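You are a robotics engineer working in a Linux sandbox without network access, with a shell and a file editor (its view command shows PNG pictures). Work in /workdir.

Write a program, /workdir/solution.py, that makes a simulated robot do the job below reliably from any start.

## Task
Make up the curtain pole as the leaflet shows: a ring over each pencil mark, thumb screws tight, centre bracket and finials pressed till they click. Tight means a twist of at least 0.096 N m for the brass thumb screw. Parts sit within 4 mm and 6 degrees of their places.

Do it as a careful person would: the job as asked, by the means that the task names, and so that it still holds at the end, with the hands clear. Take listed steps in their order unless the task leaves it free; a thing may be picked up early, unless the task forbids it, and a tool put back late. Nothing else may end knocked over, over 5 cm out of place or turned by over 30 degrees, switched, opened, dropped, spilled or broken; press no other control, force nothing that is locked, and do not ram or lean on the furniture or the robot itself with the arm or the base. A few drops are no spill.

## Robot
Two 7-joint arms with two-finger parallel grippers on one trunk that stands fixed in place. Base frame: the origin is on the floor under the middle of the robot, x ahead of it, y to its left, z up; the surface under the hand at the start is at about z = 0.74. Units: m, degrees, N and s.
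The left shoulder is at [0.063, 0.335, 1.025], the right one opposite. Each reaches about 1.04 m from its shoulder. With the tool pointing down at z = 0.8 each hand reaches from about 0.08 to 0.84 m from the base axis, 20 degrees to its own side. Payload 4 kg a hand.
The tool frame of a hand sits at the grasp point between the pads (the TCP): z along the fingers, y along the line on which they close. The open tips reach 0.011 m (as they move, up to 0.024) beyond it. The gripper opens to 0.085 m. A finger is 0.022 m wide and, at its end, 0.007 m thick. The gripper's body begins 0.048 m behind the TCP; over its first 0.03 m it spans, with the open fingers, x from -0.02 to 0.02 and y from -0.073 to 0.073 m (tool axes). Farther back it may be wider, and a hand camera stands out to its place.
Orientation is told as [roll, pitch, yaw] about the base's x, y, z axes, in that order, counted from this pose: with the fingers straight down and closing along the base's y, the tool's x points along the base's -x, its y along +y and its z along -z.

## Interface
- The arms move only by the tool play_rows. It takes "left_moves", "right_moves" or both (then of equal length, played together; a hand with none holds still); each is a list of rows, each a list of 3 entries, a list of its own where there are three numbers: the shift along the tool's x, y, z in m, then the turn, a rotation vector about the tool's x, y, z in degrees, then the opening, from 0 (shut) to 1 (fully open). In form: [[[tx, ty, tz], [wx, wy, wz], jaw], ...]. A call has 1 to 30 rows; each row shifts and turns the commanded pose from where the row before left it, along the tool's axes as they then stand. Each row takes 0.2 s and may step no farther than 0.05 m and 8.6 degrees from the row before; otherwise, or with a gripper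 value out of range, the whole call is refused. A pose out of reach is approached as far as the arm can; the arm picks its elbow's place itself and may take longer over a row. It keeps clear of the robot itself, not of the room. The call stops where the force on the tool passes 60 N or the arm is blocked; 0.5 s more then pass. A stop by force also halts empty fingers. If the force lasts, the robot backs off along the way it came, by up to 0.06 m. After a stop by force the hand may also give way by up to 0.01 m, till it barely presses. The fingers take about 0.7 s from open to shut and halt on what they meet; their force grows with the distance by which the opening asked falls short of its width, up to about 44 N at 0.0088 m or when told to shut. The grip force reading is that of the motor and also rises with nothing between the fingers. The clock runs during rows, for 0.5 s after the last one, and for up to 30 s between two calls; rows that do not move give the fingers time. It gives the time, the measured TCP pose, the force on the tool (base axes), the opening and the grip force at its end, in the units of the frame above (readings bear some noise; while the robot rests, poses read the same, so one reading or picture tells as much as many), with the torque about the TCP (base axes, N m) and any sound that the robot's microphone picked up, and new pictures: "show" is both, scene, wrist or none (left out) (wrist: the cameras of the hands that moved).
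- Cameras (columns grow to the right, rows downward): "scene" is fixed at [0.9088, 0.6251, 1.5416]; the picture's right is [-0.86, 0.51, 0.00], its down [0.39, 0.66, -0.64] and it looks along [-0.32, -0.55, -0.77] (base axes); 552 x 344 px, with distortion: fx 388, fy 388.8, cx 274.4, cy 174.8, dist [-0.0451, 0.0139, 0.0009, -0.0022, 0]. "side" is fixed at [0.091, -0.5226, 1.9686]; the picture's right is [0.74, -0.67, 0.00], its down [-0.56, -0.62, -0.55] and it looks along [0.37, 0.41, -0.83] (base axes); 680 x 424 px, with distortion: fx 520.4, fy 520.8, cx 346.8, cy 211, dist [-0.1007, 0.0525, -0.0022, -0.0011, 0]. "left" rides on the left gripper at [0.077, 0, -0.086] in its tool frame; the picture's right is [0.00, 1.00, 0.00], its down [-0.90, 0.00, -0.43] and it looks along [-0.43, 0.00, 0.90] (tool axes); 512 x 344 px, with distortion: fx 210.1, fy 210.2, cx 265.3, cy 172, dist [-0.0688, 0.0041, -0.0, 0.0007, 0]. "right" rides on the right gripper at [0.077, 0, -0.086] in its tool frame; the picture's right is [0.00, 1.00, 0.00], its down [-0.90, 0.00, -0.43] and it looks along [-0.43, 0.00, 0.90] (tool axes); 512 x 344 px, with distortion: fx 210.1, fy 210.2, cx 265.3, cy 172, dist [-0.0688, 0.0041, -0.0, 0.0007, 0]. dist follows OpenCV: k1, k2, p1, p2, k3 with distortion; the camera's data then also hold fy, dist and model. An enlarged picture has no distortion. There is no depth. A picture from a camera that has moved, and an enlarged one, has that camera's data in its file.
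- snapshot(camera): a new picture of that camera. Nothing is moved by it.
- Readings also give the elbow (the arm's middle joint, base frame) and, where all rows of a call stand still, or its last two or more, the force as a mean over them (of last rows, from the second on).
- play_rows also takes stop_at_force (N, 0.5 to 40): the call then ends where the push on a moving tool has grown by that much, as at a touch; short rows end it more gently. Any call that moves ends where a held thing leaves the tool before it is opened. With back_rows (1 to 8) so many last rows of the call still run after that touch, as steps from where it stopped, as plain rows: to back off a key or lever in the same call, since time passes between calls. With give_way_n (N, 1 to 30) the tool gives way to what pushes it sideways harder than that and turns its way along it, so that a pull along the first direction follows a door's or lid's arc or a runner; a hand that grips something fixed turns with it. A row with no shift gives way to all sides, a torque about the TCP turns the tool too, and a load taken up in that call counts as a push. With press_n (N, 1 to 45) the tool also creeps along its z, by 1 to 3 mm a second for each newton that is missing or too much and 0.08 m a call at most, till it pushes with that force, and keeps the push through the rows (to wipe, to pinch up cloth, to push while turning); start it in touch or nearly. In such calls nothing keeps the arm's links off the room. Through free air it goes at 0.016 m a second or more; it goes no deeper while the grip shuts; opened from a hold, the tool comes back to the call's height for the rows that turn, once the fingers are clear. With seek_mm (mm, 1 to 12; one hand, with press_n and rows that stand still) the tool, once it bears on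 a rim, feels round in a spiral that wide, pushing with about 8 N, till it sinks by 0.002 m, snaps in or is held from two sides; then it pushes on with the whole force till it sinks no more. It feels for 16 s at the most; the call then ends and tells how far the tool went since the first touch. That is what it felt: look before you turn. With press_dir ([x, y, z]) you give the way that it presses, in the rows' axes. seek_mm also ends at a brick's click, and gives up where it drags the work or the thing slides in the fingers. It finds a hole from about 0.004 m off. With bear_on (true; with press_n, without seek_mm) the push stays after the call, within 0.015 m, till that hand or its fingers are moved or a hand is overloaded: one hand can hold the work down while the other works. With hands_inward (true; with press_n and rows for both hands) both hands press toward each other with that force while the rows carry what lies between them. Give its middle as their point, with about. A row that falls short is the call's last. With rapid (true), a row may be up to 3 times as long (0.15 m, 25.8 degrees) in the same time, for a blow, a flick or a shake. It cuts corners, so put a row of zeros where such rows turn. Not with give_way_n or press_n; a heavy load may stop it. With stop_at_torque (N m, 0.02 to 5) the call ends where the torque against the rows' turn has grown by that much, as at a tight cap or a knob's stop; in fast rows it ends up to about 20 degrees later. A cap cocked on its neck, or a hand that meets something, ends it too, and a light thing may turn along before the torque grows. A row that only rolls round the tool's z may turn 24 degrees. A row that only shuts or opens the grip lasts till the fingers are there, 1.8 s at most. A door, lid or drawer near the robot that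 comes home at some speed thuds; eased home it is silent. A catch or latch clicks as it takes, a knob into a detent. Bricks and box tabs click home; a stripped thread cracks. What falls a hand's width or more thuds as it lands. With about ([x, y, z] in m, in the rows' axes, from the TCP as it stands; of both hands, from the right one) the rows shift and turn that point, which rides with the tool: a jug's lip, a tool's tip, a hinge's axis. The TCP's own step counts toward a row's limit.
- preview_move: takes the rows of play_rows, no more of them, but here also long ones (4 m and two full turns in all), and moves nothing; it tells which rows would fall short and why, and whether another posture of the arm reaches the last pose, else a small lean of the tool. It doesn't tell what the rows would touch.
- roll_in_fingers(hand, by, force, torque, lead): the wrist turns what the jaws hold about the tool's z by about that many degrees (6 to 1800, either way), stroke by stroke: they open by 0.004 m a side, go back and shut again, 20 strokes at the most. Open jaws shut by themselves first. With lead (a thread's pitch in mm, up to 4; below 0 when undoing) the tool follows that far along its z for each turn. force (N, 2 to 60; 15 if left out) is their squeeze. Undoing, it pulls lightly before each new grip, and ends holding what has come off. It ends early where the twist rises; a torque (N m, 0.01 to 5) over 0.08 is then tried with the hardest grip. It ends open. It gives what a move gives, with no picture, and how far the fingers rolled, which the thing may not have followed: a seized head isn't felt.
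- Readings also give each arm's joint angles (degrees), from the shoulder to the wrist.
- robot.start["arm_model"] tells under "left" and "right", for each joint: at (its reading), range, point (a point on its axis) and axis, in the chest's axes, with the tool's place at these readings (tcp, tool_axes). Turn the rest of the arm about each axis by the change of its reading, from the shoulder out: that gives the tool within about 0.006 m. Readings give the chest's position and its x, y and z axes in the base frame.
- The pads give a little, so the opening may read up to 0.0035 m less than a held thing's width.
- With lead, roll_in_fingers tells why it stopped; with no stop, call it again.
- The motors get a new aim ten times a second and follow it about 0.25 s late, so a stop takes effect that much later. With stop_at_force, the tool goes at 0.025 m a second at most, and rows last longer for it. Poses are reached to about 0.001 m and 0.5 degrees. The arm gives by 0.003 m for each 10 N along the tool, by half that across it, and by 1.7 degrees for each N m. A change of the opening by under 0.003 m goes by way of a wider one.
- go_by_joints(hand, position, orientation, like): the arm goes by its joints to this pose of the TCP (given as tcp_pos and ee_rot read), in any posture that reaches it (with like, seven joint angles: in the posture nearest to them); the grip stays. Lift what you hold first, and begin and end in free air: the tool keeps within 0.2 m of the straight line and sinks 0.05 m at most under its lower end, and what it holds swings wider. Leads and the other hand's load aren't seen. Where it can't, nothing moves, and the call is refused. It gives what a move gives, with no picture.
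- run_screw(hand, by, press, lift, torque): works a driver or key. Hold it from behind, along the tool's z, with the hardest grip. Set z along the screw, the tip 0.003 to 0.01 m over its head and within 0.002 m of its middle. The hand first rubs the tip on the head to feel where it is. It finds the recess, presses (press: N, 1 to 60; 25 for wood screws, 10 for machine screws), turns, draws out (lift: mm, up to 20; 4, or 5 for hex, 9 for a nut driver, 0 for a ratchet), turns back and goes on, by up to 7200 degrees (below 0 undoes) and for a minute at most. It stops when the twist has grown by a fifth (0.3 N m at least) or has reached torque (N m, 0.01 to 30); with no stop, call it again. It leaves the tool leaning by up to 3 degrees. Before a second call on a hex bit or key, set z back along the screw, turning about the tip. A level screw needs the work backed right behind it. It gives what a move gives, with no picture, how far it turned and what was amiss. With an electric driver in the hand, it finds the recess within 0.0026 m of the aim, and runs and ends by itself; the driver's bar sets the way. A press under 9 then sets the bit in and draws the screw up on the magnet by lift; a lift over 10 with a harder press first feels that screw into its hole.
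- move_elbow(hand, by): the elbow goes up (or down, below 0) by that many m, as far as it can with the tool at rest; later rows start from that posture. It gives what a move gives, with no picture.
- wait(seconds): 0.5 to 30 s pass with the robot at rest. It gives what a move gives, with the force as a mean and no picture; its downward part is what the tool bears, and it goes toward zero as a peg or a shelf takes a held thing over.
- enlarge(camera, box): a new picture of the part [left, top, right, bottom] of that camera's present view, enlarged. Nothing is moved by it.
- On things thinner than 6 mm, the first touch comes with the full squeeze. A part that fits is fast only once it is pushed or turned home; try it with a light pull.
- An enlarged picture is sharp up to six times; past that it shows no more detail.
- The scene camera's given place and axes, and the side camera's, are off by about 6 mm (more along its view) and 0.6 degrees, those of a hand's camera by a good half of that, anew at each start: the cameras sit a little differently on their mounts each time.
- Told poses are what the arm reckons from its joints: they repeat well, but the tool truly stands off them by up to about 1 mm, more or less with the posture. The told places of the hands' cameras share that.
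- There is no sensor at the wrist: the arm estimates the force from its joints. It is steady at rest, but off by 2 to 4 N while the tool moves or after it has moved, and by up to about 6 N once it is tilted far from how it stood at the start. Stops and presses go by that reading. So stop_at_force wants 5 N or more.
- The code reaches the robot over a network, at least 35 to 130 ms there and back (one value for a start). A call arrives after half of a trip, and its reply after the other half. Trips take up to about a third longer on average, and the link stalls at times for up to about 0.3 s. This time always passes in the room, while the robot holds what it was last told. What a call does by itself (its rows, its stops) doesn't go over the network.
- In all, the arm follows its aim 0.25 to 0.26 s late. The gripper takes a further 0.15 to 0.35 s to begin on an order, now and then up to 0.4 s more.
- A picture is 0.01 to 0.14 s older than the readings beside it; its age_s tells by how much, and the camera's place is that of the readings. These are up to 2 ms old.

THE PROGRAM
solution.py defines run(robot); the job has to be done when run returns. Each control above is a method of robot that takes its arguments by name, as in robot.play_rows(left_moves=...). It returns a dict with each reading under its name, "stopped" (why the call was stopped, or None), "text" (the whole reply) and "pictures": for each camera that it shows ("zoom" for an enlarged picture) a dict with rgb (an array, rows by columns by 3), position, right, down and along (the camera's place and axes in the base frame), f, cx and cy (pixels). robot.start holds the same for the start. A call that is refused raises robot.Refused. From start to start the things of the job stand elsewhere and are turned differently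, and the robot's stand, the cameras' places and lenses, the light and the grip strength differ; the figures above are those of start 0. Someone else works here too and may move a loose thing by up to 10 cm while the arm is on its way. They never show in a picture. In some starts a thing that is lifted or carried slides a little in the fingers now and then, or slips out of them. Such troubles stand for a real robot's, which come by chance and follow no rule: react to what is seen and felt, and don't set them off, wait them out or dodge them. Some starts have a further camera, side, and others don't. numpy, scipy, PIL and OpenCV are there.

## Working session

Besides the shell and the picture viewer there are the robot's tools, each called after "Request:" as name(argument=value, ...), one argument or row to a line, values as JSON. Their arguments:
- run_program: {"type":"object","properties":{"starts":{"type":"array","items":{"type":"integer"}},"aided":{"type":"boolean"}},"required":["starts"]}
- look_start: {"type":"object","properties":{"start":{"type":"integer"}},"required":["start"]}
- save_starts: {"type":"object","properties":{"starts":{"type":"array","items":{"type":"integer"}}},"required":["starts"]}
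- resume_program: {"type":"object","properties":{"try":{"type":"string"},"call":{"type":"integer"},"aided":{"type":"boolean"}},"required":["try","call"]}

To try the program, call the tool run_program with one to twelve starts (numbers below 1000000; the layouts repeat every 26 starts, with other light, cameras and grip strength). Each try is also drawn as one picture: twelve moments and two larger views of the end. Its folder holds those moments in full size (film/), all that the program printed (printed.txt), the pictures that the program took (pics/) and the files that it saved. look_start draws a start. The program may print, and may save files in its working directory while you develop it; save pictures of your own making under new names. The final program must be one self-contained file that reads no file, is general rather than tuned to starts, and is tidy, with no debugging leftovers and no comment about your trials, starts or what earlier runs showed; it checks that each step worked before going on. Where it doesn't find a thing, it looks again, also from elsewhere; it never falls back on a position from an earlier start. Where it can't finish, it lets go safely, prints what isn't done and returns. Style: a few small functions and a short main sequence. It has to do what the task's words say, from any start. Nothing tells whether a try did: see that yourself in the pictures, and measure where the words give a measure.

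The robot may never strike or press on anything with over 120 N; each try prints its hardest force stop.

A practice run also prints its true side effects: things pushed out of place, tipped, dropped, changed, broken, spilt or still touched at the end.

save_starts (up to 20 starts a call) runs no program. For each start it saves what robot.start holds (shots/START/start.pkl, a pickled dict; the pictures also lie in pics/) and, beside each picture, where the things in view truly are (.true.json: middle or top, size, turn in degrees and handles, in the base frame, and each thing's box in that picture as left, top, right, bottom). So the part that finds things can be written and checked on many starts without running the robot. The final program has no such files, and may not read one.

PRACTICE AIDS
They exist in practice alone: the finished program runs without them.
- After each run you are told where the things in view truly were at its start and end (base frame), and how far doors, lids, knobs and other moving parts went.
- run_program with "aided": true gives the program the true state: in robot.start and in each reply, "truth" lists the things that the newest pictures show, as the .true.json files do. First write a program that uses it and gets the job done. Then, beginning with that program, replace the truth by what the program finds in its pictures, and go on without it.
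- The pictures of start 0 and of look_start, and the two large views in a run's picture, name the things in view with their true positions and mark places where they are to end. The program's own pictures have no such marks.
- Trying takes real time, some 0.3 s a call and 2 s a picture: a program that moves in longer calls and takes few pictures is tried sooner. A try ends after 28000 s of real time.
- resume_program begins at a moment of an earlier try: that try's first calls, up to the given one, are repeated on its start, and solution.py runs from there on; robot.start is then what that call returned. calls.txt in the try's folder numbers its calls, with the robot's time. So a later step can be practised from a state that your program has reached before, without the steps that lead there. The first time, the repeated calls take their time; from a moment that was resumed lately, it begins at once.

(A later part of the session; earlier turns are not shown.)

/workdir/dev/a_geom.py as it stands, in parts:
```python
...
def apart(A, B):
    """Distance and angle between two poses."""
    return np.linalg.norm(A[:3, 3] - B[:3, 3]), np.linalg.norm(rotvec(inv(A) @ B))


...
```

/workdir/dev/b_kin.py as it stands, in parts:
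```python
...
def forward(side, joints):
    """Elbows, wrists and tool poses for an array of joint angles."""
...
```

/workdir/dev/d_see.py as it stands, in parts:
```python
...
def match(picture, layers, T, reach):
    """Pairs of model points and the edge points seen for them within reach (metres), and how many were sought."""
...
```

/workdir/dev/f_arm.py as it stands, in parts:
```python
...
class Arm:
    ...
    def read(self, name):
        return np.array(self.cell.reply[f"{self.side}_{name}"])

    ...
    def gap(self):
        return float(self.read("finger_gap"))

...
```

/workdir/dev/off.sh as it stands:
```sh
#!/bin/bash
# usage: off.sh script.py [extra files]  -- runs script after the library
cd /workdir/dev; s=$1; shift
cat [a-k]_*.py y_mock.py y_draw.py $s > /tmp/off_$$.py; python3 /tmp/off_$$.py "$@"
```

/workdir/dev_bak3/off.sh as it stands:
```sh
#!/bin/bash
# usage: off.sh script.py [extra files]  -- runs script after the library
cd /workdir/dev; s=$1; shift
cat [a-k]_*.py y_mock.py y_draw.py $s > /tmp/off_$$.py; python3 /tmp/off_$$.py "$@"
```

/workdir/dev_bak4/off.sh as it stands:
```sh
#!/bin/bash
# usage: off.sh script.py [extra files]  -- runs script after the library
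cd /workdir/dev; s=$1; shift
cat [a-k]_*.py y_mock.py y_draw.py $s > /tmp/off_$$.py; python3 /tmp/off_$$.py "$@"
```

```bash
cd /workdir; f=runs/040_start332/log.txt; grep -nE "^TROUBLE|REFUSED|^STEP|PLAN|leant" $f | cut -c1-220; f=runs/040_start321/log.txt; grep -nE "^TROUBLE|REFUSED|leant" $f | cut -c1-260; grep -nE "^TROUBLE|REFUSED|leant" runs/040_start342/log.txt | cut -c1-260
```

```text
1:STEP 0 finding the parts
220:STEP 1 making room
223:STEP 2 centre bracket
225:TROUBLE centre bracket no centre bracket that can be brought to its place ['fit_centre_bracket:1795', 'fetch:1553', 'plan:2245']
438:  PLAN centre bracket right grip 4 5.0 direct
484:STEP 3 left half pole
486:  PLAN half pole left grip 1 0.8 direct
528:STEP 4 right half pole
530:  PLAN half pole right grip 1 0.7 direct
576:STEP 5 left thumb screw
578:  PLAN thumb screw right grip 0 0.1 direct
750:STEP 6 right thumb screw
752:  PLAN thumb screw right grip 1 0.9 direct
930:STEP 7 left ring 1
932:  PLAN ring left grip 4 2.4 direct
1040:STEP 8 left ring 2
1042:  PLAN ring left grip 4 2.5 direct
1159:STEP 9 left ring 3
1161:  PLAN ring left grip 4 2.7 direct
1172:TROUBLE left ring 3 the left hand does not hold the part ['hang_ring:1970', 'fetch:1554', 'carry:1485', 'check_grip:1425']
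1176:TROUBLE left ring 3 stopped (left hand): the held thing left the tool; the commanded pose is now the measured one ['recover:1543', 'overview_pictures:1176', 'above:1169', 'travel:801']
1307:  PLAN ring left grip 4 2.5 direct
1403:STEP 10 right ring 1
1405:  PLAN ring right grip 4 2.7 direct
1459:STEP 11 right ring 2
1461:  PLAN ring right grip 4 2.4 direct
1578:STEP 12 right ring 3
1580:  PLAN ring left grip 13 41.1 RELAY
1600:  PLAN ring left grip 35 32.8 RELAY
1625:  PLAN ring right grip 4 2.4 direct
1712:STEP 13 left end bracket
1714:  PLAN end bracket right grip 3 24.3 RELAY
1734:  PLAN end bracket left grip 0 3.1 direct
1832:STEP 14 right end bracket
1834:  PLAN end bracket right grip 1 3.8 direct
1849:TROUBLE right end bracket the end bracket has shifted in the fingers ['fit_end_bracket:2029', 'fetch:1557', 'check_load:1455']
1934:  PLAN end bracket right grip 1 3.6 direct
1952:TROUBLE right end bracket the end bracket has shifted in the fingers ['fit_end_bracket:2029', 'fetch:1557', 'check_load:1455']
1966:TROUBLE right end bracket stopped (right hand): the held thing left the tool; the commanded pose is now the measured one ['recover:1543', 'overview_pictures:1176', 'above:1169', 'travel:801']
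2047:  PLAN end bracket right grip 1 5.8 direct
2122:STEP 15 left finial
2124:  PLAN finial left grip 2 0.9 direct
2195:STEP 16 right finial
2197:  PLAN finial right grip 0 0.0 direct
2264:STEP 17 centre bracket
2272:STEP 18 left half pole
2278:STEP 19 right half pole
2286:STEP 20 left thumb screw
2293:STEP 21 right thumb screw
2298:STEP 22 left ring 1
2336:STEP 23 left ring 2
2398:STEP 24 left ring 3
2449:STEP 25 right ring 1
2458:STEP 26 right ring 2
2464:STEP 27 right ring 3
2471:STEP 28 left end bracket
2479:STEP 29 right end bracket
2487:STEP 30 left finial
2503:STEP 31 right finial
2527:STEP 99 withdraw
1416:  REFUSED go_by_joints left [ 0.572 -0.076  0.852] [  26.  -14. -177.] [ 15.  58. -23.  59. -10.  63. -30.] from [50.7, 57.3, -23.5, 43.9, 65.2, 78.3, 90.1] it found no way there; nothing moved
1418:  REFUSED go_by_joints left [0.684 0.098 0.833] [  34.   -8. -145.] [ -8.  53. -28.  81. -14.  32. -33.] from [2.8, 39.2, -35.2, 89.0, 62.8, 13.8, 73.1] it found no way there; nothing moved
1420:  REFUSED go_by_joints left [0.708 0.131 0.823] [  45.  -15. -144.] [-24.  64. -44.  81. -14.  29. -25.] from [-28.1, 60.0, -66.0, 88.7, 63.2, 7.2, 89.3] it found no way there; nothing moved
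1422:  REFUSED go_by_joints left [0.693 0.096 0.827] [  55.  -21. -153.] [-28.  73. -53.  78. -14.  33. -18.] from [-36.5, 78.8, -85.2, 84.1, 62.3, 16.1, 103.9] it found no way there; nothing moved
1423:  #929 1472.9 pl l3  [0.7718 0.116 1.0083] [-72.8 4.0 38.6] F [-0.2 -1.1 -1.5]  g 0.032 25.8  stopped in row 3 (left hand): the arm was blocked; the commanded pose is now the measured one {'the left upper arm leant on something, up to 33 N': '', 'stops so
1424:TROUBLE left finial the left arm has no clear way ['fit_finial:2044', 'fetch:1554', 'carry:1486']
1467:  REFUSED go_by_joints left [ 0.641 -0.152  0.824] [   0.  -45. -104.] [ 20.  72. -11.  40. -38.  66. -83.] from [-37.7, 23.8, -44.8, 89.2, 21.4, 52.5, -11.5] it found no way there; nothing moved
```

```bash
cd /workdir; f=runs/040_start321/log.txt; sed -n '1402,1475p' $f | grep -v "fit " | cut -c1-300
```

```text
  PLAN finial left grip 1 1.0 direct
  #913 1448.2 go r0  [0.6 -0.3805 1.0403] [0.1 22.1 -180.0] F [-0.6 0.2 -1.7]  g 0.0224 0.0 [-37, 23, -44, 89, 21, 52, -11]  
  #914 1453.2 go l0  [0.5893 -0.1856 0.8304] [0.0 -45.0 14.8] F [0.5 1.7 -0.3]  g 0.0299 0.0 [52, 67, -22, 54, 72, 69, 71]  
  #915 1454.6 pl l1  [0.5893 -0.1856 0.8304] [0.0 -45.0 14.8] F [0.04 1.44 -0.69]  g 0.0499 0.1   
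  #917 1456.0 pl l1  [0.5893 -0.1856 0.8304] [0.0 -45.0 14.8] F [-0.27 1.46 -0.82]  g 0.0468 0.0   
  #918 1457.5 pl l4  [0.6347 -0.1719 0.7806] [0.1 -45.0 14.9] F [-1.3 1.0 -0.3]  g 0.0468 0.0   
  #920 1458.4 pl l1  [0.6345 -0.172 0.7808] [0.1 -45.1 14.9] F [-1.2 0.9 -0.7]  g 0.0468 0.1   
  #921 1459.2 pl l1  [0.6355 -0.1723 0.7807] [0.1 -45.1 14.4] F [0.1 0.3 -1.6]  g 0.0468 0.1   
  #922 1460.3 pl l1  [0.6355 -0.1723 0.7808] [0.0 -45.1 14.4] F [-0.14 0.42 -0.86]  g 0.032 25.4   
  #924 1461.8 pl l4  [0.6355 -0.1718 0.841] [0.1 -45.0 14.4] F [0.8 0.9 -2.1]  g 0.032 26.0   
  #925 1463.5 go l0  [0.6152 -0.1718 0.9901] [0.3 -44.8 14.5] F [-0.8 0.3 -0.8]  g 0.032 25.8 [51, 57, -24, 44, 65, 78, 90]  
  REFUSED go_by_joints left [ 0.572 -0.076  0.852] [  26.  -14. -177.] [ 15.  58. -23.  59. -10.  63. -30.] from [50.7, 57.3, -23.5, 43.9, 65.2, 78.3, 90.1] it found no way there; nothing moved
  #926 1466.2 pl l10  [0.7093 -0.0013 0.9952] [-46.0 -20.4 37.9] F [0.3 0.3 -1.0]  g 0.032 25.7   
  REFUSED go_by_joints left [0.684 0.098 0.833] [  34.   -8. -145.] [ -8.  53. -28.  81. -14.  32. -33.] from [2.8, 39.2, -35.2, 89.0, 62.8, 13.8, 73.1] it found no way there; nothing moved
  #927 1469.0 pl l6  [0.7567 0.0817 0.9971] [-62.8 -4.9 40.1] F [0.1 -1.1 -1.0]  g 0.032 26.0   
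  REFUSED go_by_joints left [0.708 0.131 0.823] [  45.  -15. -144.] [-24.  64. -44.  81. -14.  29. -25.] from [-28.1, 60.0, -66.0, 88.7, 63.2, 7.2, 89.3] it found no way there; nothing moved
  #928 1470.7 pl l4  [0.7808 0.1253 0.999] [-71.0 2.9 39.6] F [1.3 0.0 -2.2]  g 0.032 24.8   
  REFUSED go_by_joints left [0.693 0.096 0.827] [  55.  -21. -153.] [-28.  73. -53.  78. -14.  33. -18.] from [-36.5, 78.8, -85.2, 84.1, 62.3, 16.1, 103.9] it found no way there; nothing moved
  #929 1472.9 pl l3  [0.7718 0.116 1.0083] [-72.8 4.0 38.6] F [-0.2 -1.1 -1.5]  g 0.032 25.8  stopped in row 3 (left hand): the arm was blocked; the commanded pose is now the measured one {'the left upper arm leant on something, up to 33 N': '', 'stops so far': 1, 'stopped in row 3 (left hand)': 'th
TROUBLE left finial the left arm has no clear way ['fit_finial:2044', 'fetch:1554', 'carry:1486']
STATE trouble929 call 929 time 1472.9 real 1568
ALLTRUE [('batten', [0.814, -0.096, 0.758], 82.0, 0), ('pole', [0.83, 0.013, 0.829], 171.0, 90), ('bracket', [0.786, -0.289, 0.803], -98.0, 0), ('pole', [0.798, -0.207, 0.829], 171.0, 90), ('bracket', [0.842, 0.097, 0.803], 82.0, 0), ('ring', [0.837, 0.054, 0.818], -99.0, 4), ('ring', [0.793, -0.248
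  #932 1478.7 go l0  [0.667 0.0034 0.8302] [-12.5 21.4 98.3] F [1.4 -0.1 -1.0]  g 0.032 26.2 [3, 57, -42, 76, 40, 37, 29]  {'stops so far': 1}
  #933 1483.3 go l0  [0.6001 -0.02 1.0298] [-0.3 25.1 179.9] F [-0.2 0.4 -0.9]  g 0.032 25.4 [40, 33, 0, 69, 19, 60, -48]  {'stops so far': 1}
  #935 1485.0 go l0  [0.5991 0.1204 1.0305] [0.1 24.8 -180.0] F [1.2 0.6 -1.4]  g 0.032 25.3 [26, 23, -2, 86, 15, 50, -35]  {'stops so far': 1}
  #937 1486.9 go l0  [0.6 0.2605 1.03] [0.1 24.8 -179.9] F [1.2 -0.5 -1.8]  g 0.032 26.0 [9, 17, -1, 94, 6, 44, -13]  {'stops so far': 1}
  #939 1489.0 go l0  [0.6001 0.4005 1.0301] [0.1 24.8 -180.0] F [1.6 1.3 -0.6]  g 0.032 25.5 [-12, 17, -2, 94, -5, 44, 13]  {'stops so far': 1}
  #941 1493.3 go l0  [0.4853 0.2404 1.0303] [0.3 32.7 -179.7] F [1.3 0.7 -0.6]  g 0.032 25.4 [-54, 6, -76, 118, 32, 33, -44]  {'stops so far': 1}
  #943 1497.0 go l0  [0.4852 0.04 1.0296] [0.2 33.0 179.8] F [1.1 1.3 -1.4]  g 0.032 25.8 [10, 22, -52, 101, 56, 58, -86]  {'stops so far': 1}
  #945 1501.6 go l0  [0.6 0.3807 1.0399] [-0.2 22.2 180.0] F [0.7 -0.3 -3.0]  g 0.032 26.2 [-38, 24, -45, 90, 22, 52, -12]  {'stops so far': 1}
  #946 1504.5 go r0  [0.6003 -0.1 1.0302] [-0.1 24.9 179.9] F [-0.3 -3.3 -0.7]  g 0.0224 0.0 [4, 29, -40, 83, 40, 58, -54]  {'stops so far': 1}
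  #948 1506.4 go r0  [0.5996 -0.2404 1.0305] [-0.2 25.0 179.9] F [-0.4 1.1 2.1]  g 0.0224 0.0 [-20, 24, -47, 93, 34, 50, -38]  {'stops so far': 1}
  #950 1508.5 go r0  [0.6007 -0.3802 1.03] [-0.2 25.0 179.9] F [0.9 -0.2 -0.9]  g 0.0224 0.0 [-42, 24, -50, 94, 26, 47, -15]  {'stops so far': 1}
  #952 1510.3 go r0  [0.6004 -0.5201 1.0301] [-0.2 24.9 179.9] F [-0.2 1.0 0.8]  g 0.0224 0.1 [-58, 31, -53, 86, 24, 50, 3]  {'stops so far': 1}
  #954 1513.0 go r0  [0.485 -0.4997 1.0304] [0.0 32.9 179.9] F [1.1 -1.5 2.4]  g 0.0224 0.1 [-84, 10, -57, 114, -13, 32, 39]  {'stops so far': 1}
  #956 1518.7 go r0  [0.4846 -0.1999 1.0307] [0.1 32.9 -179.9] F [0.6 0.1 2.2]  g 0.0224 0.0 [20, 2, -6, 117, 27, 33, -46]  {'stops so far': 1}
    batten 0.72 [ 0.814 -0.096  0.758] False 0
    ring rack 0.96 [0.58  0.288 0.756] False 0
    slots [0.07, 0.07, -0.0, 0.11, 0.07, 0.13]
    pole cradle 0.82 [ 0.596 -0.017  0.752] False 0
    slots [0.04, 0.04]
    screw block 0.95 [0.67  0.33  0.749] False 0
      askew 0.84 0.84
    finial 0.84 [ 0.63  -0.384  0.765] False 1
  #958 1530.0 go r0  [0.6 -0.38 1.0397] [0.0 22.0 179.9] F [0.1 0.9 1.0]  g 0.0224 0.0 [-25, 20, -25, 90, 9, 50, -2]  {'stops so far': 1}
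  REFUSED go_by_joints left [ 0.641 -0.152  0.824] [   0.  -45. -104.] [ 20.  72. -11.  40. -38.  66. -83.] from [-37.7, 23.8, -44.8, 89.2, 21.4, 52.5, -11.5] it found no way there; nothing moved
  #959 1533.3 pl l13  [0.6006 0.1129 1.0203] [11.9 -11.3 -144.6] F [1.3 0.4 -0.7]  g 0.032 25.6   {'stops so far': 1}
  #960 1536.0 go l0  [0.6409 -0.1524 0.8238] [0.4 -45.0 -104.8] F [1.3 -1.2 -1.7]  g 0.032 25.7 [17, 73, -22, 40, -27, 64, -86]  {'stops so far': 1}
  #962 1537.1 pl l2  [0.6406 -0.1522 0.8046] [0.3 -45.0 -104.8] F [1.4 -0.4 -1.4]  g 0.032 25.8   {'stops so far': 1}
  #963 1539.1 pl l7 {'stop_at_force': 7} [0.6411 -0.1524 0.7809] [0.4 -45.0 -104.8] F [0.6 -0.2 1.4]  g 0.032 25.7   {'stops so far': 1}
  #964 1540.2 pl l1  [0.6408 -0.1525 0.7801] [0.4 -45.0 -104.8] F [0.3 -0.62 1.39]  g 0.0403 0.1   {'stops so far': 1}
  #965 1541.4 pl l3  [0.6508 -0.1116 0.8218] [0.4 -44.9 -104.8] F [1.1 -0.8 -1.0]  g 0.0403 0.1   {'stops so far': 1}
```

```bash
cd /workdir; f=runs/040_start332/log.txt; sed -n '1833,1851p;1934,1968p' $f | cut -c1-250; grep -n "PLACE ring" $f | cut -c1-100; tail -2 $f | cut -c1-900
```

```text
STATE 14 call 1183 time 1871.4 real 1899
  PLAN end bracket right grip 1 3.8 direct
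  #1184 1878.9 go l0  [0.6003 0.3803 1.0405] [0.0 21.8 179.9] F [-0.4 -0.9 -0.2]  g 0.0224 0.1 [12, 18, 26, 91, -15, 52, 19]  
  #1185 1886.9 go r0  [0.656 -0.6242 0.7993] [0.8 70.2 110.1] F [0.5 0.2 3.4]  g 0.0296 0.0 [-24, 74, -37, 91, 122, 91, -146]  
  #1186 1888.0 pl r1  [0.656 -0.6242 0.7995] [-0.1 69.8 109.3] F [0.98 -0.07 2.26]  g 0.0496 0.0   
    fit end bracket ['p1187'] d=[-0.5   0.28  0.01] r=[ 0.01 -0.01  0.03] q=0.67 n=157 at [ 0.6817 -0.6984  0.7401]
  #1188 1889.3 pl r1  [0.656 -0.6242 0.7995] [-0.1 69.8 109.3] F [1.05 -0.31 2.19]  g 0.0275 0.1   
  #1189 1890.8 pl r4  [0.6773 -0.6858 0.7757] [-0.1 69.8 109.3] F [0.2 1.5 1.7]  g 0.0275 0.0   
    fit end bracket ['p1190'] d=[-0.3   0.21  0.03] r=[ 0.   -0.   -0.32] q=0.60 n=127 at [ 0.6814 -0.6982  0.7401]
  #1191 1892.2 pl r1  [0.6774 -0.6857 0.7759] [-0.1 69.8 109.3] F [0.45 1.23 1.36]  g 0.0139 22.7   
    fit end bracket ['p1192'] d=[-0.36 -0.17  0.03] r=[ 0.    0.   -0.83] q=0.44 n=80 at [ 0.681  -0.6984  0.7401]
  #1193 1893.7 pl r4  [0.6764 -0.6857 0.8353] [0.0 69.6 109.4] F [-0.2 -0.3 -0.7]  g 0.0139 22.7   
  #1194 1896.4 go r0  [0.7285 -0.2576 0.9096] [-0.4 70.0 170.0] F [0.7 1.3 1.0]  g 0.0139 23.2 [-14, 60, -48, 115, 147, 76, -136]  
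  #1195 1898.3 go r0  [0.7478 -0.256 0.8446] [-0.4 70.0 170.0] F [0.3 0.7 1.0]  g 0.0139 23.4 [-12, 68, -43, 110, 153, 77, -139]  
    fit end bracket ['p1196'] d=[0.53 0.02 0.1 ] r=[ 0.02 -0.14  0.02] q=0.30 n=66 at [ 0.7612 -0.2585  0.8093]
    fit end bracket ['p1196'] d=[ 0.75  0.   -0.06] r=[ 0.   -0.25  0.07] q=0.27 n=67 at [ 0.761  -0.2585  0.8096]
TROUBLE right end bracket the end bracket has shifted in the fingers ['fit_end_bracket:2029', 'fetch:1557', 'check_load:1455']
STATE trouble1196 call 1196 time 1898.3 real 1925
ALLTRUE [('batten', [0.805, -0.012, 0.758], -100.0, 0), ('pole', [0.824, 0.097, 0.829], 170.0, 90), ('bracket', [0.838, 0.18, 0.803], -100.0, 0), ('pole', [0.786, -0.121, 0.827], 0.0, 92), ('bracket', [0.761, -0.259, 0.848], -10.0, 0), ('ring', [0.77
  PLAN end bracket right grip 1 3.6 direct
  #1257 2021.9 go r0  [0.6412 0.2412 0.8006] [0.1 70.0 -89.5] F [-2.3 0.5 2.5]  g 0.0224 0.1 [14, 82, -31, 53, -60, 43, 122]  
  #1258 2023.3 pl r1  [0.6406 0.2406 0.7998] [0.0 70.0 -89.5] F [-0.98 1.13 3.42]  g 0.0503 0.1   
    fit end bracket ['p1259'] d=[0.66 2.36 0.01] r=[-0.    0.01  0.06] q=0.68 n=157 at [0.641  0.3227 0.7399]
  #1260 2024.7 pl r1  [0.6407 0.2406 0.7999] [0.0 70.0 -89.5] F [-1.09 1.21 4.45]  g 0.0286 0.0   
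  #1261 2026.2 pl r4  [0.6406 0.3089 0.7755] [-0.1 70.0 -89.6] F [-1.9 1.4 3.1]  g 0.0286 0.0   
    fit end bracket ['p1262'] d=[-0.07 -0.59  0.03] r=[-0.    0.01  0.2 ] q=0.56 n=145 at [0.6409 0.3221 0.74  ]
  #1263 2027.5 pl r1  [0.6409 0.3088 0.7761] [-0.1 70.0 -89.6] F [-1.7 1.65 2.74]  g 0.0139 22.8   
    fit end bracket ['p1264'] d=[ 0.5  -0.16  0.02] r=[-0.   -0.   -0.46] q=0.42 n=79 at [0.6414 0.3219 0.74  ]
  #1265 2028.9 pl r4  [0.6411 0.3083 0.8357] [-0.1 69.9 -89.6] F [-1.6 1.2 -0.4]  g 0.0139 23.0   
  #1266 2030.6 go r0  [0.621 0.3083 0.9892] [-0.1 69.9 -89.6] F [-2.5 0.8 1.6]  g 0.0139 22.7 [20, 66, -33, 50, -50, 41, 97]  
  #1267 2034.3 go r0  [0.5857 0.113 0.9256] [-10.9 30.3 -111.3] F [0.6 1.0 -0.1]  g 0.0139 22.9 [11, 52, -38, 66, 3, 50, 38]  
  #1268 2038.2 go r0  [0.6581 -0.141 0.9823] [23.4 16.8 -136.1] F [1.8 0.4 -0.3]  g 0.0139 23.1 [3, 37, -40, 82, 53, 57, -18]  
  #1269 2041.5 go r0  [0.6987 -0.2592 0.9467] [36.4 33.2 -153.7] F [1.0 0.8 -0.8]  g 0.0139 22.9 [-10, 48, -54, 97, 97, 68, -70]  
  #1270 2044.8 go r0  [0.7289 -0.2582 0.9897] [0.5 70.1 170.7] F [0.9 0.3 -0.5]  g 0.0139 23.2 [-22, 56, -64, 113, 139, 75, -121]  
  #1271 2046.4 go r0  [0.7495 -0.2574 0.8437] [0.4 70.0 170.5] F [2.3 0.2 2.0]  g 0.0139 22.5 [-16, 73, -52, 109, 156, 81, -130]  
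    fit end bracket ['p1272'] d=[ 0.52 -0.01  0.11] r=[-0.   -0.14 -0.02] q=0.32 n=66 at [ 0.7627 -0.2597  0.808 ]
    fit end bracket ['p1272'] d=[ 0.27 -0.02 -1.99] r=[-0.07 -3.22 -0.1 ] q=0.33 n=66 at [ 0.759  -0.2591  0.8084]
TROUBLE right end bracket the end bracket has shifted in the fingers ['fit_end_bracket:2029', 'fetch:1557', 'check_load:1455']
STATE trouble1272 call 1272 time 2046.4 real 2127
ALLTRUE [('batten', [0.805, -0.012, 0.758], -100.0, 0), ('pole', [0.824, 0.097, 0.829], 170.0, 90), ('bracket', [0.838, 0.18, 0.803], -100.0, 0), ('pole', [0.786, -0.121, 0.827], 0.0, 92), ('bracket', [0.762, -0.261, 0.847], -10.0, 0), ('ring', [0.77
  #1275 2047.6 pl r1 {'stop_at_force': 15} [0.7492 -0.258 0.8443] [0.4 70.0 170.5] F [0.5 0.9 1.3]  g 0.0139 22.7   
  #1276 2051.5 go r0  [0.6621 -0.4681 0.8954] [28.3 31.0 177.6] F [0.8 0.8 0.2]  g 0.0139 22.6 [-30, 50, -53, 99, 93, 66, -76]  
  #1277 2055.4 go r0  [0.6004 -0.3805 1.0405] [0.0 22.0 179.7] F [0.1 -0.2 -1.2]  g 0.0139 23.0 [-45, 28, -58, 89, 32, 56, -20]  
  #1278 2058.7 go l0  [0.6008 -0.0202 1.0302] [0.2 25.0 -179.8] F [-1.1 -1.8 0.2]  g 0.0224 0.1 [19, 40, -43, 68, 49, 70, -64]  
  #1280 2061.1 go l0  [0.6001 0.1202 1.03] [0.1 25.1 -179.8] F [-0.3 -1.0 0.1]  g 0.0224 0.0 [1, 28, -40, 85, 39, 56, -52]  
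  #1282 2063.0 go l0  [0.6001 0.2592 1.03] [0.1 25.2 179.9] F [-1.3 -1.0 -0.1]  g 0.0224 0.0 [-22, 23, -45, 94, 31, 48, -34]  
  #1284 2065.0 go l0  [0.6003 0.3997 1.0294] [0.1 25.2 180.0] F [-0.9 -0.5 -0.7]  g 0.0224 0.1 [-43, 24, -48, 94, 23, 46, -10]  
  #1286 2068.3 go l0  [0.4856 0.2402 1.0297] [0.1 32.8 -179.8] F [-1.0 -0.9 -0.2]  g 0.0224 0.0 [-53, 6, -76, 118, 32, 33, -44]  
  #1288 2072.0 go l0  [0.4853 0.0398 1.0297] [0.2 32.8 -179.6] F [-0.7 0.3 1.3]  g 0.0224 0.1 [10, 23, -52, 101, 56, 58, -86]  
  #1290 2076.6 go l0  [0.6004 0.3799 1.0396] [0.1 22.2 180.0] F [-0.6 -1.0 -0.8]  g 0.0224 0.0 [-37, 24, -44, 90, 21, 52, -11]  
  #1291 2079.2 go r0  [0.6062 -0.1294 1.0308] [0.1 24.1 -179.9] F [-0.9 -1.4 1.5]  g 0.0 18.9 [-7, 33, -55, 83, 48, 63, -56] stopped (right hand): the held thing left the tool; the commanded pose is now the measured one {'heard': 'thud', 'stopped (ri
TROUBLE right end bracket stopped (right hand): the held thing left the tool; the commanded pose is now the measured one ['recover:1543', 'overview_pictures:1176', 'above:1169', 'travel:801']
STATE trouble1291 call 1291 time 2079.2 real 2184
ALLTRUE [('batten', [0.805, -0.012, 0.758], -100.0, 0), ('pole', [0.824, 0.097, 0.829], 170.0, 90), ('bracket', [0.838, 0.18, 0.803], -100.0, 0), ('pole', [0.786, -0.121, 0.827], 0.0, 92), ('bracket', [0.568, -0.282, 0.754], -58.0, 92), ('ring', [0.7
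981:    PLACE ring True [ 1.1 -0.5  0.2] [-0.1 -4.3  3.7]
1008:    PLACE ring True [-1.1 -0.8 -0.1] [0.2 6.6 0.1]
1038:    PLACE ring True [0.8 0.3 0.2] [-0.4 -1.5  2.1]
1096:    PLACE ring True [ 2.2 -0.4  0.5] [ 0.1 -8.2 -0.5]
1129:    PLACE ring True [ 1.2 -0.3  0.2] [-0.  -5.1  1.7]
1157:    PLACE ring True [ 0.8 -0.3  0.2] [-0.1 -3.   0.3]
1369:    PLACE ring True [ 1.7 -0.2  0.4] [-0.2 -6.1  0.6]
1401:    PLACE ring True [ 1.  -0.2  0.2] [ 0.1 -3.7  0.4]
1457:    PLACE ring True [ 0.2 -0.7  0. ] [-0.1  0.5  0.9]
1514:    PLACE ring True [1.2 0.1 0.2] [ 0.5 -7.9  0.3]
1545:    PLACE ring True [-1.  -0.1 -0.3] [-0.3  5.2  1.5]
1576:    PLACE ring True [-0.7 -0.6 -0.2] [0.1 4.8 0.6]
1682:    PLACE ring True [-1.3 -0.  -0.2] [0.3 5.3 0.5]
1710:    PLACE ring True [ 0.2  0.2 -0.1] [ 0.5 -0.4  0.1]
2303:    PLACE ring True [ 1.3 -0.1  0.2] [-0.1 -6.1  3.4]
2335:    PLACE ring True [0.7 0.1 0.2] [ 0.  -3.5  0.6]
2341:    PLACE ring True [ 1.6 -0.7  0.3] [ 0.  -6.9  1.3]
2371:    PLACE ring True [-0.9 -0.2 -0.2] [0.1 5.  0.8]
2397:    PLACE ring True [ 0.4 -0.9  0.1] [ 0.  -0.8  0.4]
2403:    PLACE ring True [ 1.8 -0.4  0.3] [ 0.2 -7.3  2. ]
2448:    PLACE ring True [ 0.8 -0.3  0.2] [ 0.1 -1.3  0.2]
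2457:    PLACE ring True [0.4 0.2 0.1] [-0.2 -0.4  1.3]
2463:    PLACE ring True [-0.4 -0.  -0.1] [0.1 3.4 0.6]
2470:    PLACE ring True [0.3 0.5 0. ] [ 0.1 -0.5 -0.1]
      TRUE batten [0.806, -0.012, 0.758] -100.0 [('f pole', [-1.2, 110.5, 89.0], -90.0, 90), ('racket', [-0.8, 194.8, 63.0], 1.0, 0), ('f pole', [0.0, -109.7, 89.0], -89.0, 90), ('racket', [0.8, -194.8, 63.0], 0.0, 0), ('n ring', [1.3, -151.1, 78.0], 0.0, 1), ('n ring', [-0.3, 151.3, 78.0], 0.0, 2), ('n ring', [0.9, -62.8, 79.0], 1.0, 2), ('n ring', [-0.3, -107.7, 78.0], 1.0, 4), ('n ring', [-0.7, 107.5, 78.0], 1.0, 1), ('n ring', [0.9, 64.1, 79.0], 1.0, 4), ('racket', [0.0, 0.0, 65.0], 0.0, 0), (' screw', [-0.5, 20.2, 109.0], -57.0, 0), ('finial', [-0.8, 229.3, 89.0], -89.0, 90), (' screw', [0.5, -20.2, 109.0], -22.0, 0), ('finial', [0.8, -229.3, 89.0], -89.0, 90)]
END real 2937 calls 1603 pics 521
```

```bash
cd /workdir/dev; cat > /tmp/ref.py <<'E'
import glob,pickle,re,sys
import numpy as np
src=''.join(open(f).read() for f in sorted(glob.glob('/workdir/dev/[a-k]_*.py')))
log=lambda *a:None
exec(src)
np.set_printoptions(precision=3,suppress=True,linewidth=200)
def feats(side,a,b):
    way=np.linspace(a,b,31); e,w,T=forward(side,way); P=T[:,:3,3]
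    dev=np.linalg.norm(P-np.linspace(P[0],P[-1],31),axis=1).max(); sink=min(P[0,2],P[-1,2])-P[:,2].min()
    up=T[0,2,:3]; tilt=np.degrees(np.arccos(np.clip(T[:,2,:3]@up,-1,1)))
    lean=np.degrees(np.arccos(-T[:,2,2]))
    return np.array([dev,sink,tilt.max(),tilt[-1],lean.max()-max(lean[0],lean[-1]),np.abs(b-a).max(),apart(T[0],T[-1])[1]])
R=[];OK=[]
for d in sorted(glob.glob('/workdir/runs/0[34]*')):
    try: L=open(d+'/log.txt').read().split('\n')
    except: continue
    last={}; gap={}
    for l in L:
        m=re.match(r'  REFUSED go_by_joints (\w+) \[.*?\] \[.*?\] \[(.*?)\] from (\[.*?\]) (.*)',l)
        if m:
            b=np.array(m[2].split(),float); a=np.array(eval(m[3])); print(d[-12:],m[1],feats(m[1],a,b),gap.get(m[1][0]),m[4][:30]); continue
        m=re.match(r'  #\d+ \S+ (go|pl) ([lr])\d+ .* g (\S+) (\S+) (\[.*?\])?',l)
        if m:
            s=m[2]; gap[s]=(float(m[3]),float(m[4]))
            if m[1]=='go' and m[5]:
                q=np.array(eval(m[5]),float)
                if last.get(s) is not None: OK.append(np.r_[feats('left' if s=='l' else 'right',last[s],q),gap[s][1]>10 and gap[s][0]>0.002])
                last[s]=q
            else: last[s]=None
OK=np.array(OK)
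for ld in (0,1):
    A=OK[OK[:,-1]==ld]; print(ld,len(A)); print(np.percentile(A[:,:-1],[50,90,99,100],axis=0)); print('excess',np.percentile(A[:,2]-A[:,3],[50,90,99,100]))
E
python3 /tmp/ref.py
```

```text
031_start167 right [ 0.006  0.     0.575  0.538  0.09  15.3    0.564] (0.0195, 26.3) it found no way there; nothing
031_start168 right [  0.114   0.     32.358  32.358   0.    106.2    34.873] (0.0807, 0.0) it found no way there; nothing
031_start168 left [ 0.003  0.     0.77   0.77   0.    13.4    0.776] (0.0304, 0.0) it found no way there; nothing
033_start221 left [  0.116   0.015  21.828   4.635   0.    124.9     4.639] (0.02, 25.1) it found no way there; nothing
033_start221 left [ 0.004  0.     0.211  0.211  0.    14.     0.76 ] (0.014, 24.3) it found no way there; nothing
033_start227 left [ 0.006  0.     0.542  0.112  0.35  14.9    0.752] (0.0324, 21.2) it found no way there; nothing
033_start231 left [ 0.003  0.     1.291  0.705  0.    14.4    0.955] (0.0296, 0.1) it found no way there; nothing
035_start245 right [ 0.006  0.     0.34   0.34   0.155 15.     0.785] (0.0196, 27.5) it found no way there; nothing
039_start310 right [  0.021   0.     37.781  37.781   0.     92.7   124.504] (0.042, 20.9) it found no way there; nothing
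039_start319 right [ 0.004  0.     0.471  0.471  0.136 10.8    0.57 ] (0.0048, 21.7) it found no way there; nothing
039_start319 right [  0.047   0.     22.154   1.076   0.    129.5   140.556] (0.0414, 24.6) it found no way there; nothing
040_start321 left [  0.069   0.011  49.27   37.709   0.    120.1   177.804] (0.032, 25.8) it found no way there; nothing
040_start321 left [  0.045   0.     80.605  77.531   0.    106.1   163.958] (0.032, 25.7) it found no way there; nothing
040_start321 left [  0.044   0.    108.564 106.016   0.    114.3   165.666] (0.032, 26.0) it found no way there; nothing
040_start321 left [  0.043   0.    127.568 124.665   0.    121.9   169.19 ] (0.032, 24.8) it found no way there; nothing
040_start321 left [ 0.072  0.    67.227 67.227  0.    71.5   97.387] (0.032, 26.2) it found no way there; nothing
0 5566
[[  0.018   0.      7.315   7.199   0.     46.      7.556]
 [  0.081   0.004  34.446  33.809   0.    100.     46.04 ]
 [  0.114   0.021  68.979  68.979   0.339 120.    131.659]
 [  0.121   0.039 121.845 121.845   9.119 148.    179.84 ]]
excess [ 0.     0.954  5.726 22.086]
1 550
[[  0.008   0.      2.191   1.504   0.     26.      2.417]
 [  0.049   0.001  44.582  44.467   0.009  95.1    79.014]
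 [  0.089   0.024  72.087  72.087   0.512 124.    104.467]
 [  0.12    0.032  83.442  83.442   1.346 148.    166.299]]
excess [ 0.     0.233  8.88  18.912]
```

```bash
cd /workdir/dev; cat y_seam.txt; cat y_draw.py; OMP_NUM_THREADS=1 ./off.sh y_seam.txt 040_start332 1187 1190 1192 1196 1259 1272
```

```text
def log(*a): pass
ims=[]
for n in sys.argv[2:]:
    p=load(f'/workdir/runs/{sys.argv[1]}/p{int(n):04d}.pkl'); ims.append(cv2.resize(draw(p),None,fx=0.75,fy=0.75,interpolation=cv2.INTER_AREA))
sheet(ims,3,'/workdir/pics/m2.png')
def fake(): return types.SimpleNamespace(camera=CAMERA_AS_TOLD.copy(),gap=0.085,other=types.SimpleNamespace(gap=0.085,pose=shift(0,0,5)))
def load(f,arm=None):
    d=pickle.load(open(f,'rb'))
    if d['rgb'].ndim<3: d['rgb']=cv2.imdecode(d['rgb'],1)
    if arm is None:
        arm=fake(); arm.camera=d.get('camera',arm.camera)
    arm.pose=d['T']
    arm.gap=d.get('gap',0.085); p=Picture(d,arm); p.murk=0*p.blind; p.name=f.split('/')[-1]; p.d=d; return p
def draw(p,items=(),scale=1,blind=False,gamma=0.7,dot=8):
    im=cv2.resize((255*(p.rgb/255)**gamma).astype('u1'),None,fx=scale,fy=scale,interpolation=cv2.INTER_CUBIC)
    if blind:
        cs,_=cv2.findContours(p.blind,cv2.RETR_LIST,cv2.CHAIN_APPROX_NONE); cv2.drawContours(im,[(c*scale).astype(int) for c in cs],-1,(0,128,255),1)
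    for layers,T in items:
        pts,n,c=outline(p,layers,T,6.0)
        for u in p.pixels(apply(p.view@T,pts)): cv2.circle(im,tuple(np.round(((u+0.5)*scale-0.5)*16).astype(int)),dot,(0,255,0),-1,cv2.LINE_AA,4)
    cv2.putText(im,getattr(p,'name',''),(4,14),0,0.5,(255,0,255),1)
    return im
def sheet(ims,cols=2,out='/workdir/pics/m.png'):
    h=max(i.shape[0] for i in ims);w=max(i.shape[1] for i in ims)
    M=np.zeros((h*((len(ims)+cols-1)//cols),w*cols,3),'u1')
    for k,i in enumerate(ims): M[k//cols*h:k//cols*h+i.shape[0],k%cols*w:k%cols*w+i.shape[1]]=i
    cv2.imwrite(out,M[...,::-1])
K={v.name:v for v in list(globals().values()) if isinstance(v,Kind)}
def cell_at(run,n):
    """mock cell in the state of a saved picture"""
    import re
    p=load(f'/workdir/runs/{run}/p{int(n):04d}.pkl'); d=p.d; c=mock_cell(int(re.findall(r'start(\d+)',run)[0])%26)
    c.things=[Thing(K[k],T) for k,T,_ in d['things']]; c.batten=next((t for t in c.things if t.kind is BATTEN),None)
    a=c.arms[d['side']]; c.robot._set(a.side,d['T'],d['q']); c.robot._set(a.other.side,d['other_T'],d['other_q']); c.robot.r[a.side+'_finger_gap']=d['gap']; c.reply.update(c.robot.r)
    for x in c.arms.values(): x.aim=x.pose=x.told_pose()
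    a.camera=d['camera']; a.opening=d['gap']; p.arm=a; c.__dict__.update(d.get('bounds',{}))
    for t,(k,T,cc) in zip(c.things,d['things']):
        if cc=='batten': t.ride(c.batten)
        elif cc=='hand': t.ride(min(c.arms.values(),key=lambda x:apart(x.pose,T)[0]))
    return c,a,p
```

View /workdir/pics/m2.png

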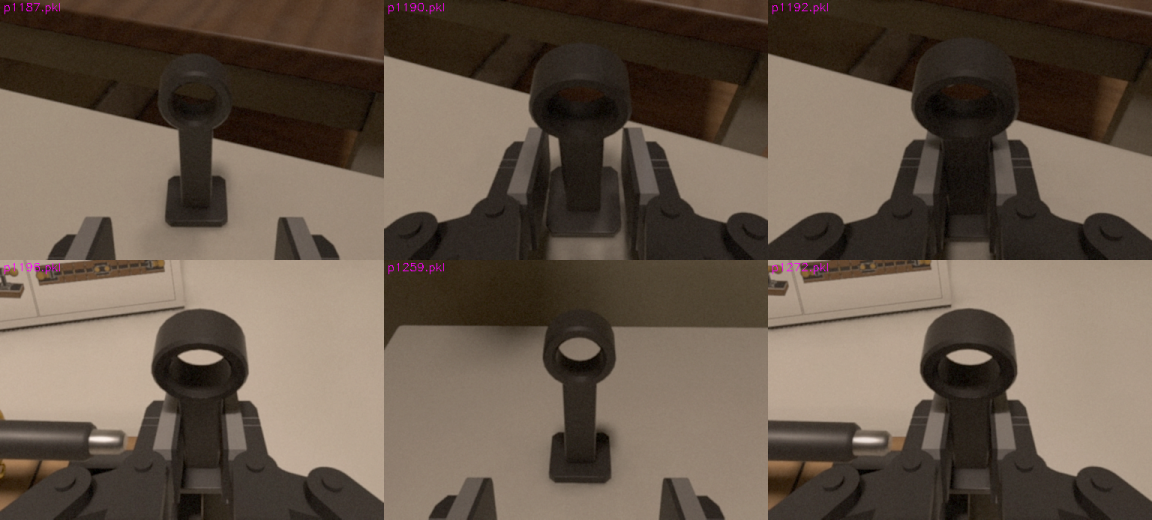

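```bash
cd /workdir/dev; cat d_see.py c_shape.py
```

```text
# ---------------------------------------------------------------- fitting outlines to pictures

DARK, WARM = np.array([2.2, 0, -1.6]), np.array([-1.0, 0, 1.0])   # how log colour changes on leaving a part


class Picture:
    """An undistorted picture of a hand camera, with the hand's own outline as a blind region."""

    def __init__(self, data, arm):
        self.rgb = data["rgb"].astype(np.float32)
        self.f, self.centre = data["f"], np.array([data["cx"], data["cy"]])
        self.size = np.array(self.rgb.shape[1::-1])
        self.arm, self.tool = arm, arm.pose
        self.blind = np.zeros(self.rgb.shape[:2], np.uint8)
        self.paint(hand_solids(arm.gap), self.tool, 0.001, self.blind)
        self.paint(hand_solids(arm.other.gap), arm.other.pose, 0.003, self.blind)

    @property
    def view(self):
        """Takes base coordinates to the camera's."""
        return inv(self.tool @ self.arm.camera)

    def pixels(self, seen):
        return self.centre + self.f * seen[..., :2] / np.maximum(seen[..., 2:], 0.005)

    def paint(self, solids, T, margin=0.0, onto=None):
        mask = np.zeros_like(self.blind) if onto is None else onto
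        for solid in solids:
            seen = apply(self.view @ T, solid)
            if seen[:, 2].max() > 0.01:
                hull = cv2.convexHull(np.clip(self.pixels(seen), -20000, 20000).astype(np.float32))
                hull = np.round(hull * 8).astype(np.int32)
                cv2.fillConvexPoly(mask, hull, 1, shift=3)
                grow = int(2 * margin * self.f / max(seen[:, 2].mean(), 0.05))
                if grow:
                    cv2.polylines(mask, [hull], True, 1, grow, shift=3)
        return mask

    def surround(self, thing):
        """Note what else may hide a thing, and where something as dark as it is lies behind it."""
        others = [t for t in self.arm.cell.things if t is not thing]
        self.screens, self.murk = boxes_of(others), np.zeros_like(self.blind)
        for other in others:
            self.paint(other.kind.dark, other.pose, onto=self.murk)

    def hidden(self, points):
        """Which points (base frame) lie behind other things."""
        frames, halves = self.screens
        eye = inv(self.view)[:3, 3]
        rays = (points - eye - 0.001 * unit(points - eye)) @ np.swapaxes(frames[:, :3, :3], 1, 2) + 1e-12
        start = (frames[:, :3, :3] @ eye + frames[:, :3, 3])[:, None]
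        enter, leave = np.sort([(s * halves[:, None] - start) / rays for s in (-1, 1)], axis=0)
        return (np.maximum(enter.max(2), 0) < np.minimum(leave.min(2), 1)).any(0)

    def inside(self, uv, border=2):
        return ((uv > border) & (uv < self.size - 1 - border)).all(-1)

    def under(self, mask, uv):
        u, v = np.moveaxis(np.clip(np.round(uv), 0, self.size - 1).astype(int), -1, 0)
        return mask[v, u] > 0

    def colours(self, uv, image=None):
        uv = uv.astype(np.float32)
        return cv2.remap(self.rgb if image is None else image, uv[..., 0], uv[..., 1], cv2.INTER_LINEAR,
                         borderMode=cv2.BORDER_REPLICATE)


def hull_outline(picture, solid, M, spacing):
    """Points of a solid on its outline in the picture, and the outward normals there; M takes it to the camera."""
    uv = picture.pixels(apply(M, solid))
    ring = cv2.convexHull(uv.astype(np.float32), returnPoints=False)[:, 0]
    ring = np.append(ring, ring[0])
    steps = np.diff(uv[ring], axis=0)
    run = np.r_[0, np.cumsum(np.linalg.norm(steps, axis=1))]
    at = np.arange(spacing / 2, run[-1], max(spacing, run[-1] / 1500))
    edge = np.searchsorted(run, at) - 1
    share = ((at - run[edge]) / np.diff(run)[edge])[:, None]
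    return (1 - share) * solid[ring[edge]] + share * solid[ring[edge + 1]], unit(steps[edge, ::-1] * (1, -1))


def outline(picture, layers, T, spacing=4.0):
    """The visible outline of a model at T: model points, their normals in the picture, and colour cues."""
    M = picture.view @ T
    found = [(np.zeros((0, 3)), np.zeros((0, 2)), np.zeros((0, 3)))]
    for cue, solids, hiders in layers:
        mask = picture.paint(solids + hiders, T) | picture.blind | picture.murk * (cue is DARK)
        for solid in solids:
            if apply(M, solid)[:, 2].min() < 0.02:
                continue
            points, normals = hull_outline(picture, solid, M, spacing)
            uv = picture.pixels(apply(M, points))
            keep = picture.inside(uv, 4) & ~picture.under(mask, uv + 2.5 * normals)
            keep &= ~picture.under(picture.blind, uv - 2 * normals)
            found.append((points[keep], normals[keep], np.tile(cue, (keep.sum(), 1))))
    return [np.vstack(column) for column in zip(*found)]


def find_edges(picture, uv, normals, cues, reach):
    """Offset along each normal of the best edge within reach (pixels), and whether it is a clear one."""
    steps = np.arange(-np.ceil(reach) - 4, np.ceil(reach) + 4.1, 0.5)
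    line = uv[:, None] + steps[None, :, None] * normals[:, None]
    sideways = normals[:, None, ::-1] * (1, -1)
    profile = sum(picture.colours(line + k * sideways) for k in (-1.2, 0, 1.2)) / 3
    level = np.einsum("nsc,nc->ns", np.log(profile + 10), cues)
    rise = ndimage.gaussian_filter1d(level, 1.0, axis=1)
    rise = rise[:, 11:-5] - rise[:, 5:-11]
    best = 8 + (np.minimum(rise, 0.5 + 0.2 * rise) * np.exp(-0.5 * (steps[8:-8] / reach) ** 2)).argmax(1)
    rows = np.arange(len(uv))[:, None]
    window = profile[rows, best[:, None] + np.arange(-6, 7)]
    within, beyond = window[:, :3].mean(1), window[:, -3:].mean(1)
    change = beyond - within
    share = np.einsum("nsc,nc->ns", window[:, 2:-2] - within[:, None], change)
    share = np.clip(share / (np.sum(change ** 2, axis=1, keepdims=True) + 1e-6), 0, 1)
    offset = steps[best] + 2.25 - 0.5 * share.sum(1)
    return offset, rise[rows[:, 0], best - 8] > 0.12


def match(picture, layers, T, reach):
    """Pairs of model points and the edge points seen for them within reach (metres), and how many were sought."""
    points, normals, cues = outline(picture, layers, T)
    shown = ~picture.hidden(apply(T, points))
    points, normals, cues = points[shown], normals[shown], cues[shown]
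    if not len(points):
        return points, normals, np.zeros((0, 2)), 0
    seen = apply(picture.view @ T, points)
    uv = picture.pixels(seen)
    offset, clear = find_edges(picture, uv, normals, cues, max(2.0, reach * picture.f / np.median(seen[:, 2])))
    return points[clear], normals[clear], (uv + offset[:, None] * normals)[clear], len(points)


def misfits(picture, M, points, normals, edges):
    """Distances of the edges from the outline, in metres at the thing."""
    seen = apply(M, points)
    return np.sum((picture.pixels(seen) - edges) * normals, axis=1) * seen[:, 2] / picture.f


def solve(residuals, x, spread, noise):
    """Robust Gauss-Newton steps on x, which is held to zero as firmly as its spread says."""
    for _ in range(4):
        r = residuals(x)
        J = np.column_stack([(residuals(x + 1e-5 * e) - r) / 1e-5 for e in np.eye(len(x))])
        w = 0.1 / (noise * (1 + (r / noise) ** 2)) ** 2
        x = x - np.linalg.solve(J.T * w @ J + np.diag(spread ** -2.0), J.T * w @ r + x / spread ** 2)
    return x


def narrowing(reach):
    return [r for r in (0.02, 0.012, 0.007, 0.004, 0.002) if r <= reach] + [0.001, 0.001]


def in_si(spread):
    return np.maximum(np.r_[np.array(spread[:3]) / 1000, np.radians(spread[3:])], 1e-7)


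def fit(pictures, thing, spread, reach, frame=None, slack=0.0006):
    """Move a thing's model until its outline lies on the edges. The spread (3 x mm, 3 x degrees) says how free it is
    in the given frame. Gives the pose, the share of the outline that agrees within the slack, and its number of points."""
    frame = thing.pose if frame is None else frame
    local = inv(frame) @ thing.pose
    for picture in pictures:
        picture.surround(thing)
    views = [p.view @ frame for p in pictures]
    grain = min(np.linalg.norm(apply(V @ local, thing.kind.middle)) / p.f for p, V in zip(pictures, views))
    x = np.zeros(6)

    def residuals(x):
        T = twist(x) @ local
        return np.concatenate([misfits(p, V @ T, *m[:3]) for p, V, m in zip(pictures, views, pairs)])

    for reach in narrowing(reach):
        pairs = [match(p, thing.kind.layers, frame @ twist(x) @ local, reach) for p in pictures]
        x = solve(residuals, x, in_si(spread), max(0.4 * reach, 0.7 * grain))
    sought = sum(m[3] for m in pairs)
    return frame @ twist(x) @ local, np.sum(np.abs(residuals(x)) < max(slack, 1.2 * grain)) / max(sought, 1), sought


def calibrate(cell, pictures):
    """Fit the batten and the mounts of both hand cameras together."""
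    batten, arms = cell.batten, list(cell.arms.values())
    start = batten.pose
    for picture in pictures:
        picture.surround(batten)
    spread = np.r_[in_si((10, 10, 0.5, 0.05, 0.05, 3)), np.tile(in_si((3, 3, 4, 0.4, 0.4, 0.4)), 2)]
    x = np.zeros(18)

    def residuals(x):
        batten.pose = start @ twist(x[:6])
        for arm, change in zip(arms, x[6:].reshape(2, 6)):
            arm.camera = CAMERA_AS_TOLD @ twist(change)
        return np.concatenate([misfits(p, p.view @ batten.pose, *m[:3]) for p, m in zip(pictures, pairs)] + [[]])

    pairs = []
    for reach in [0.012] + narrowing(0.012):
        residuals(x)
        pairs = [match(p, BATTEN.layers, batten.pose, reach) for p in pictures]
        x = solve(residuals, x, spread, max(0.4 * reach, 0.0005))
    return np.sum(np.abs(residuals(x)) < 0.001) / max(sum(m[3] for m in pairs), 1)
# ---------------------------------------------------------------- shapes
# A solid is a cloud of points that stands for its convex hull.

def box(centre, size, round_off=0.0):
    """Box, given in mm."""
    corners = np.array(list(itertools.product((-0.5, 0.5), repeat=3))) * (np.array(size) - 2 * round_off)
    if round_off:
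        corners = (corners[:, None] + ball((0, 0, 0), round_off, 150) * 1000).reshape(-1, 3)
    return (corners + centre) / 1000


def ball(centre, radius, count=1500):
    k = np.arange(count) + 0.5
    z, a = 1 - 2 * k / count, k * np.pi * (3 - np.sqrt(5))
    return (np.c_[np.sqrt(1 - z * z) * np.cos(a), np.sqrt(1 - z * z) * np.sin(a), z] * radius + centre) / 1000


def lathe(centre, axis, *profile):
    """Solid of revolution about a coordinate axis, from (place along the axis, radius) pairs in mm."""
    a = np.linspace(0, 2 * np.pi, 64, endpoint=False)[:, None]
    rim = np.cos(a) * np.roll(axis, 1) + np.sin(a) * np.roll(axis, 2)
    return (np.vstack([at * axis + radius * rim for at, radius in profile]) + centre) / 1000


def bar(start, end, radius, width):
    """A flat link of the gripper: round-ended in the y-z plane, of this width along x (metres)."""
    a = np.linspace(0, 2 * np.pi, 8, endpoint=False)
    rim = np.c_[np.cos(a), np.sin(a)] * radius
    flat = np.vstack([start + rim, end + rim])
    return np.vstack([np.c_[np.full(len(flat), x), flat] for x in (-width / 2, width / 2)])


def tip_reach(gap):
    """How far the finger tips reach beyond the TCP at this opening."""
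    return np.sqrt(0.0575 ** 2 - (gap / 2 - 0.0055) ** 2) - 0.033


def finger_links(gap):
    """(start, end, radius, width) of the links of the finger on the +y side."""
    y, tip = gap / 2, tip_reach(gap)
    knuckle = np.array([y + 0.0257, tip - 0.051])
    swing = 0.8 * (1 - gap / 0.085)
    crank = np.array([0.0306 + 0.0317 * np.cos(swing - 0.12), -0.0835 + 0.0317 * np.sin(swing - 0.12)])
    return [(np.array([y + 0.0037, tip - 0.0035]), np.array([y + 0.0037, tip - 0.034]), 0.0037, 0.022),
            (np.array([y + 0.009, tip - 0.013]), np.array([y + 0.009, tip - 0.043]), 0.005, 0.018),
            (np.array([y + 0.008, tip - 0.044]), knuckle, 0.007, 0.028),
            (np.array([y + 0.008, tip - 0.045]), np.array([0.0132, -0.0775]), 0.007, 0.039),
            (knuckle, crank, 0.007, 0.028),
            (crank, np.array([0.0306, -0.0835]), 0.008, 0.028)]


def hand_solids(gap):
    links = [bar(*link) for link in finger_links(gap)]
    pad = box((0, 500 * gap + 3.5, 1000 * tip_reach(gap) - 18.75), (22, 7, 37.5))
    fingers = [pad] + links[1:]
    return fingers + [s * (1, -1, 1) for s in fingers] + [box((0, 0, -100), (62, 80, 72))]


@functools.lru_cache(None)
def hand_balls(gap):
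    """The gripper, its camera and the wrist as balls (x, y, z, radius) in the tool frame."""
    balls = [(x, gap / 2 + 0.0035, tip_reach(gap), 0.0) for x in (-0.011, 0.011)]
    for start, end, radius, width in finger_links(gap):
        along = np.linspace(start, end, int(np.linalg.norm(end - start) / (1.6 * radius)) + 2)
        across = np.linspace(radius - width / 2, width / 2 - radius, max(2, int(width / (1.7 * radius))))
        balls += [(x, y, z, radius) for x in across for y, z in along]
    balls += [(x, -y, z, r) for x, y, z, r in balls]
    balls += [(x, y, -0.082, 0.02) for x in (-0.012, 0.012) for y in (-0.02, 0.02)]
    balls += [(0, 0, z, 0.046) for z in np.arange(-0.115, -0.32, -0.03)]
    balls += [(0.083, y, -0.098, 0.024) for y in (-0.008, 0.008)] + [(0.05, 0, -0.115, 0.02)]
    balls += [(0.056, y, -0.17, 0.026) for y in (-0.025, 0.025)]
    return np.array(balls)
```

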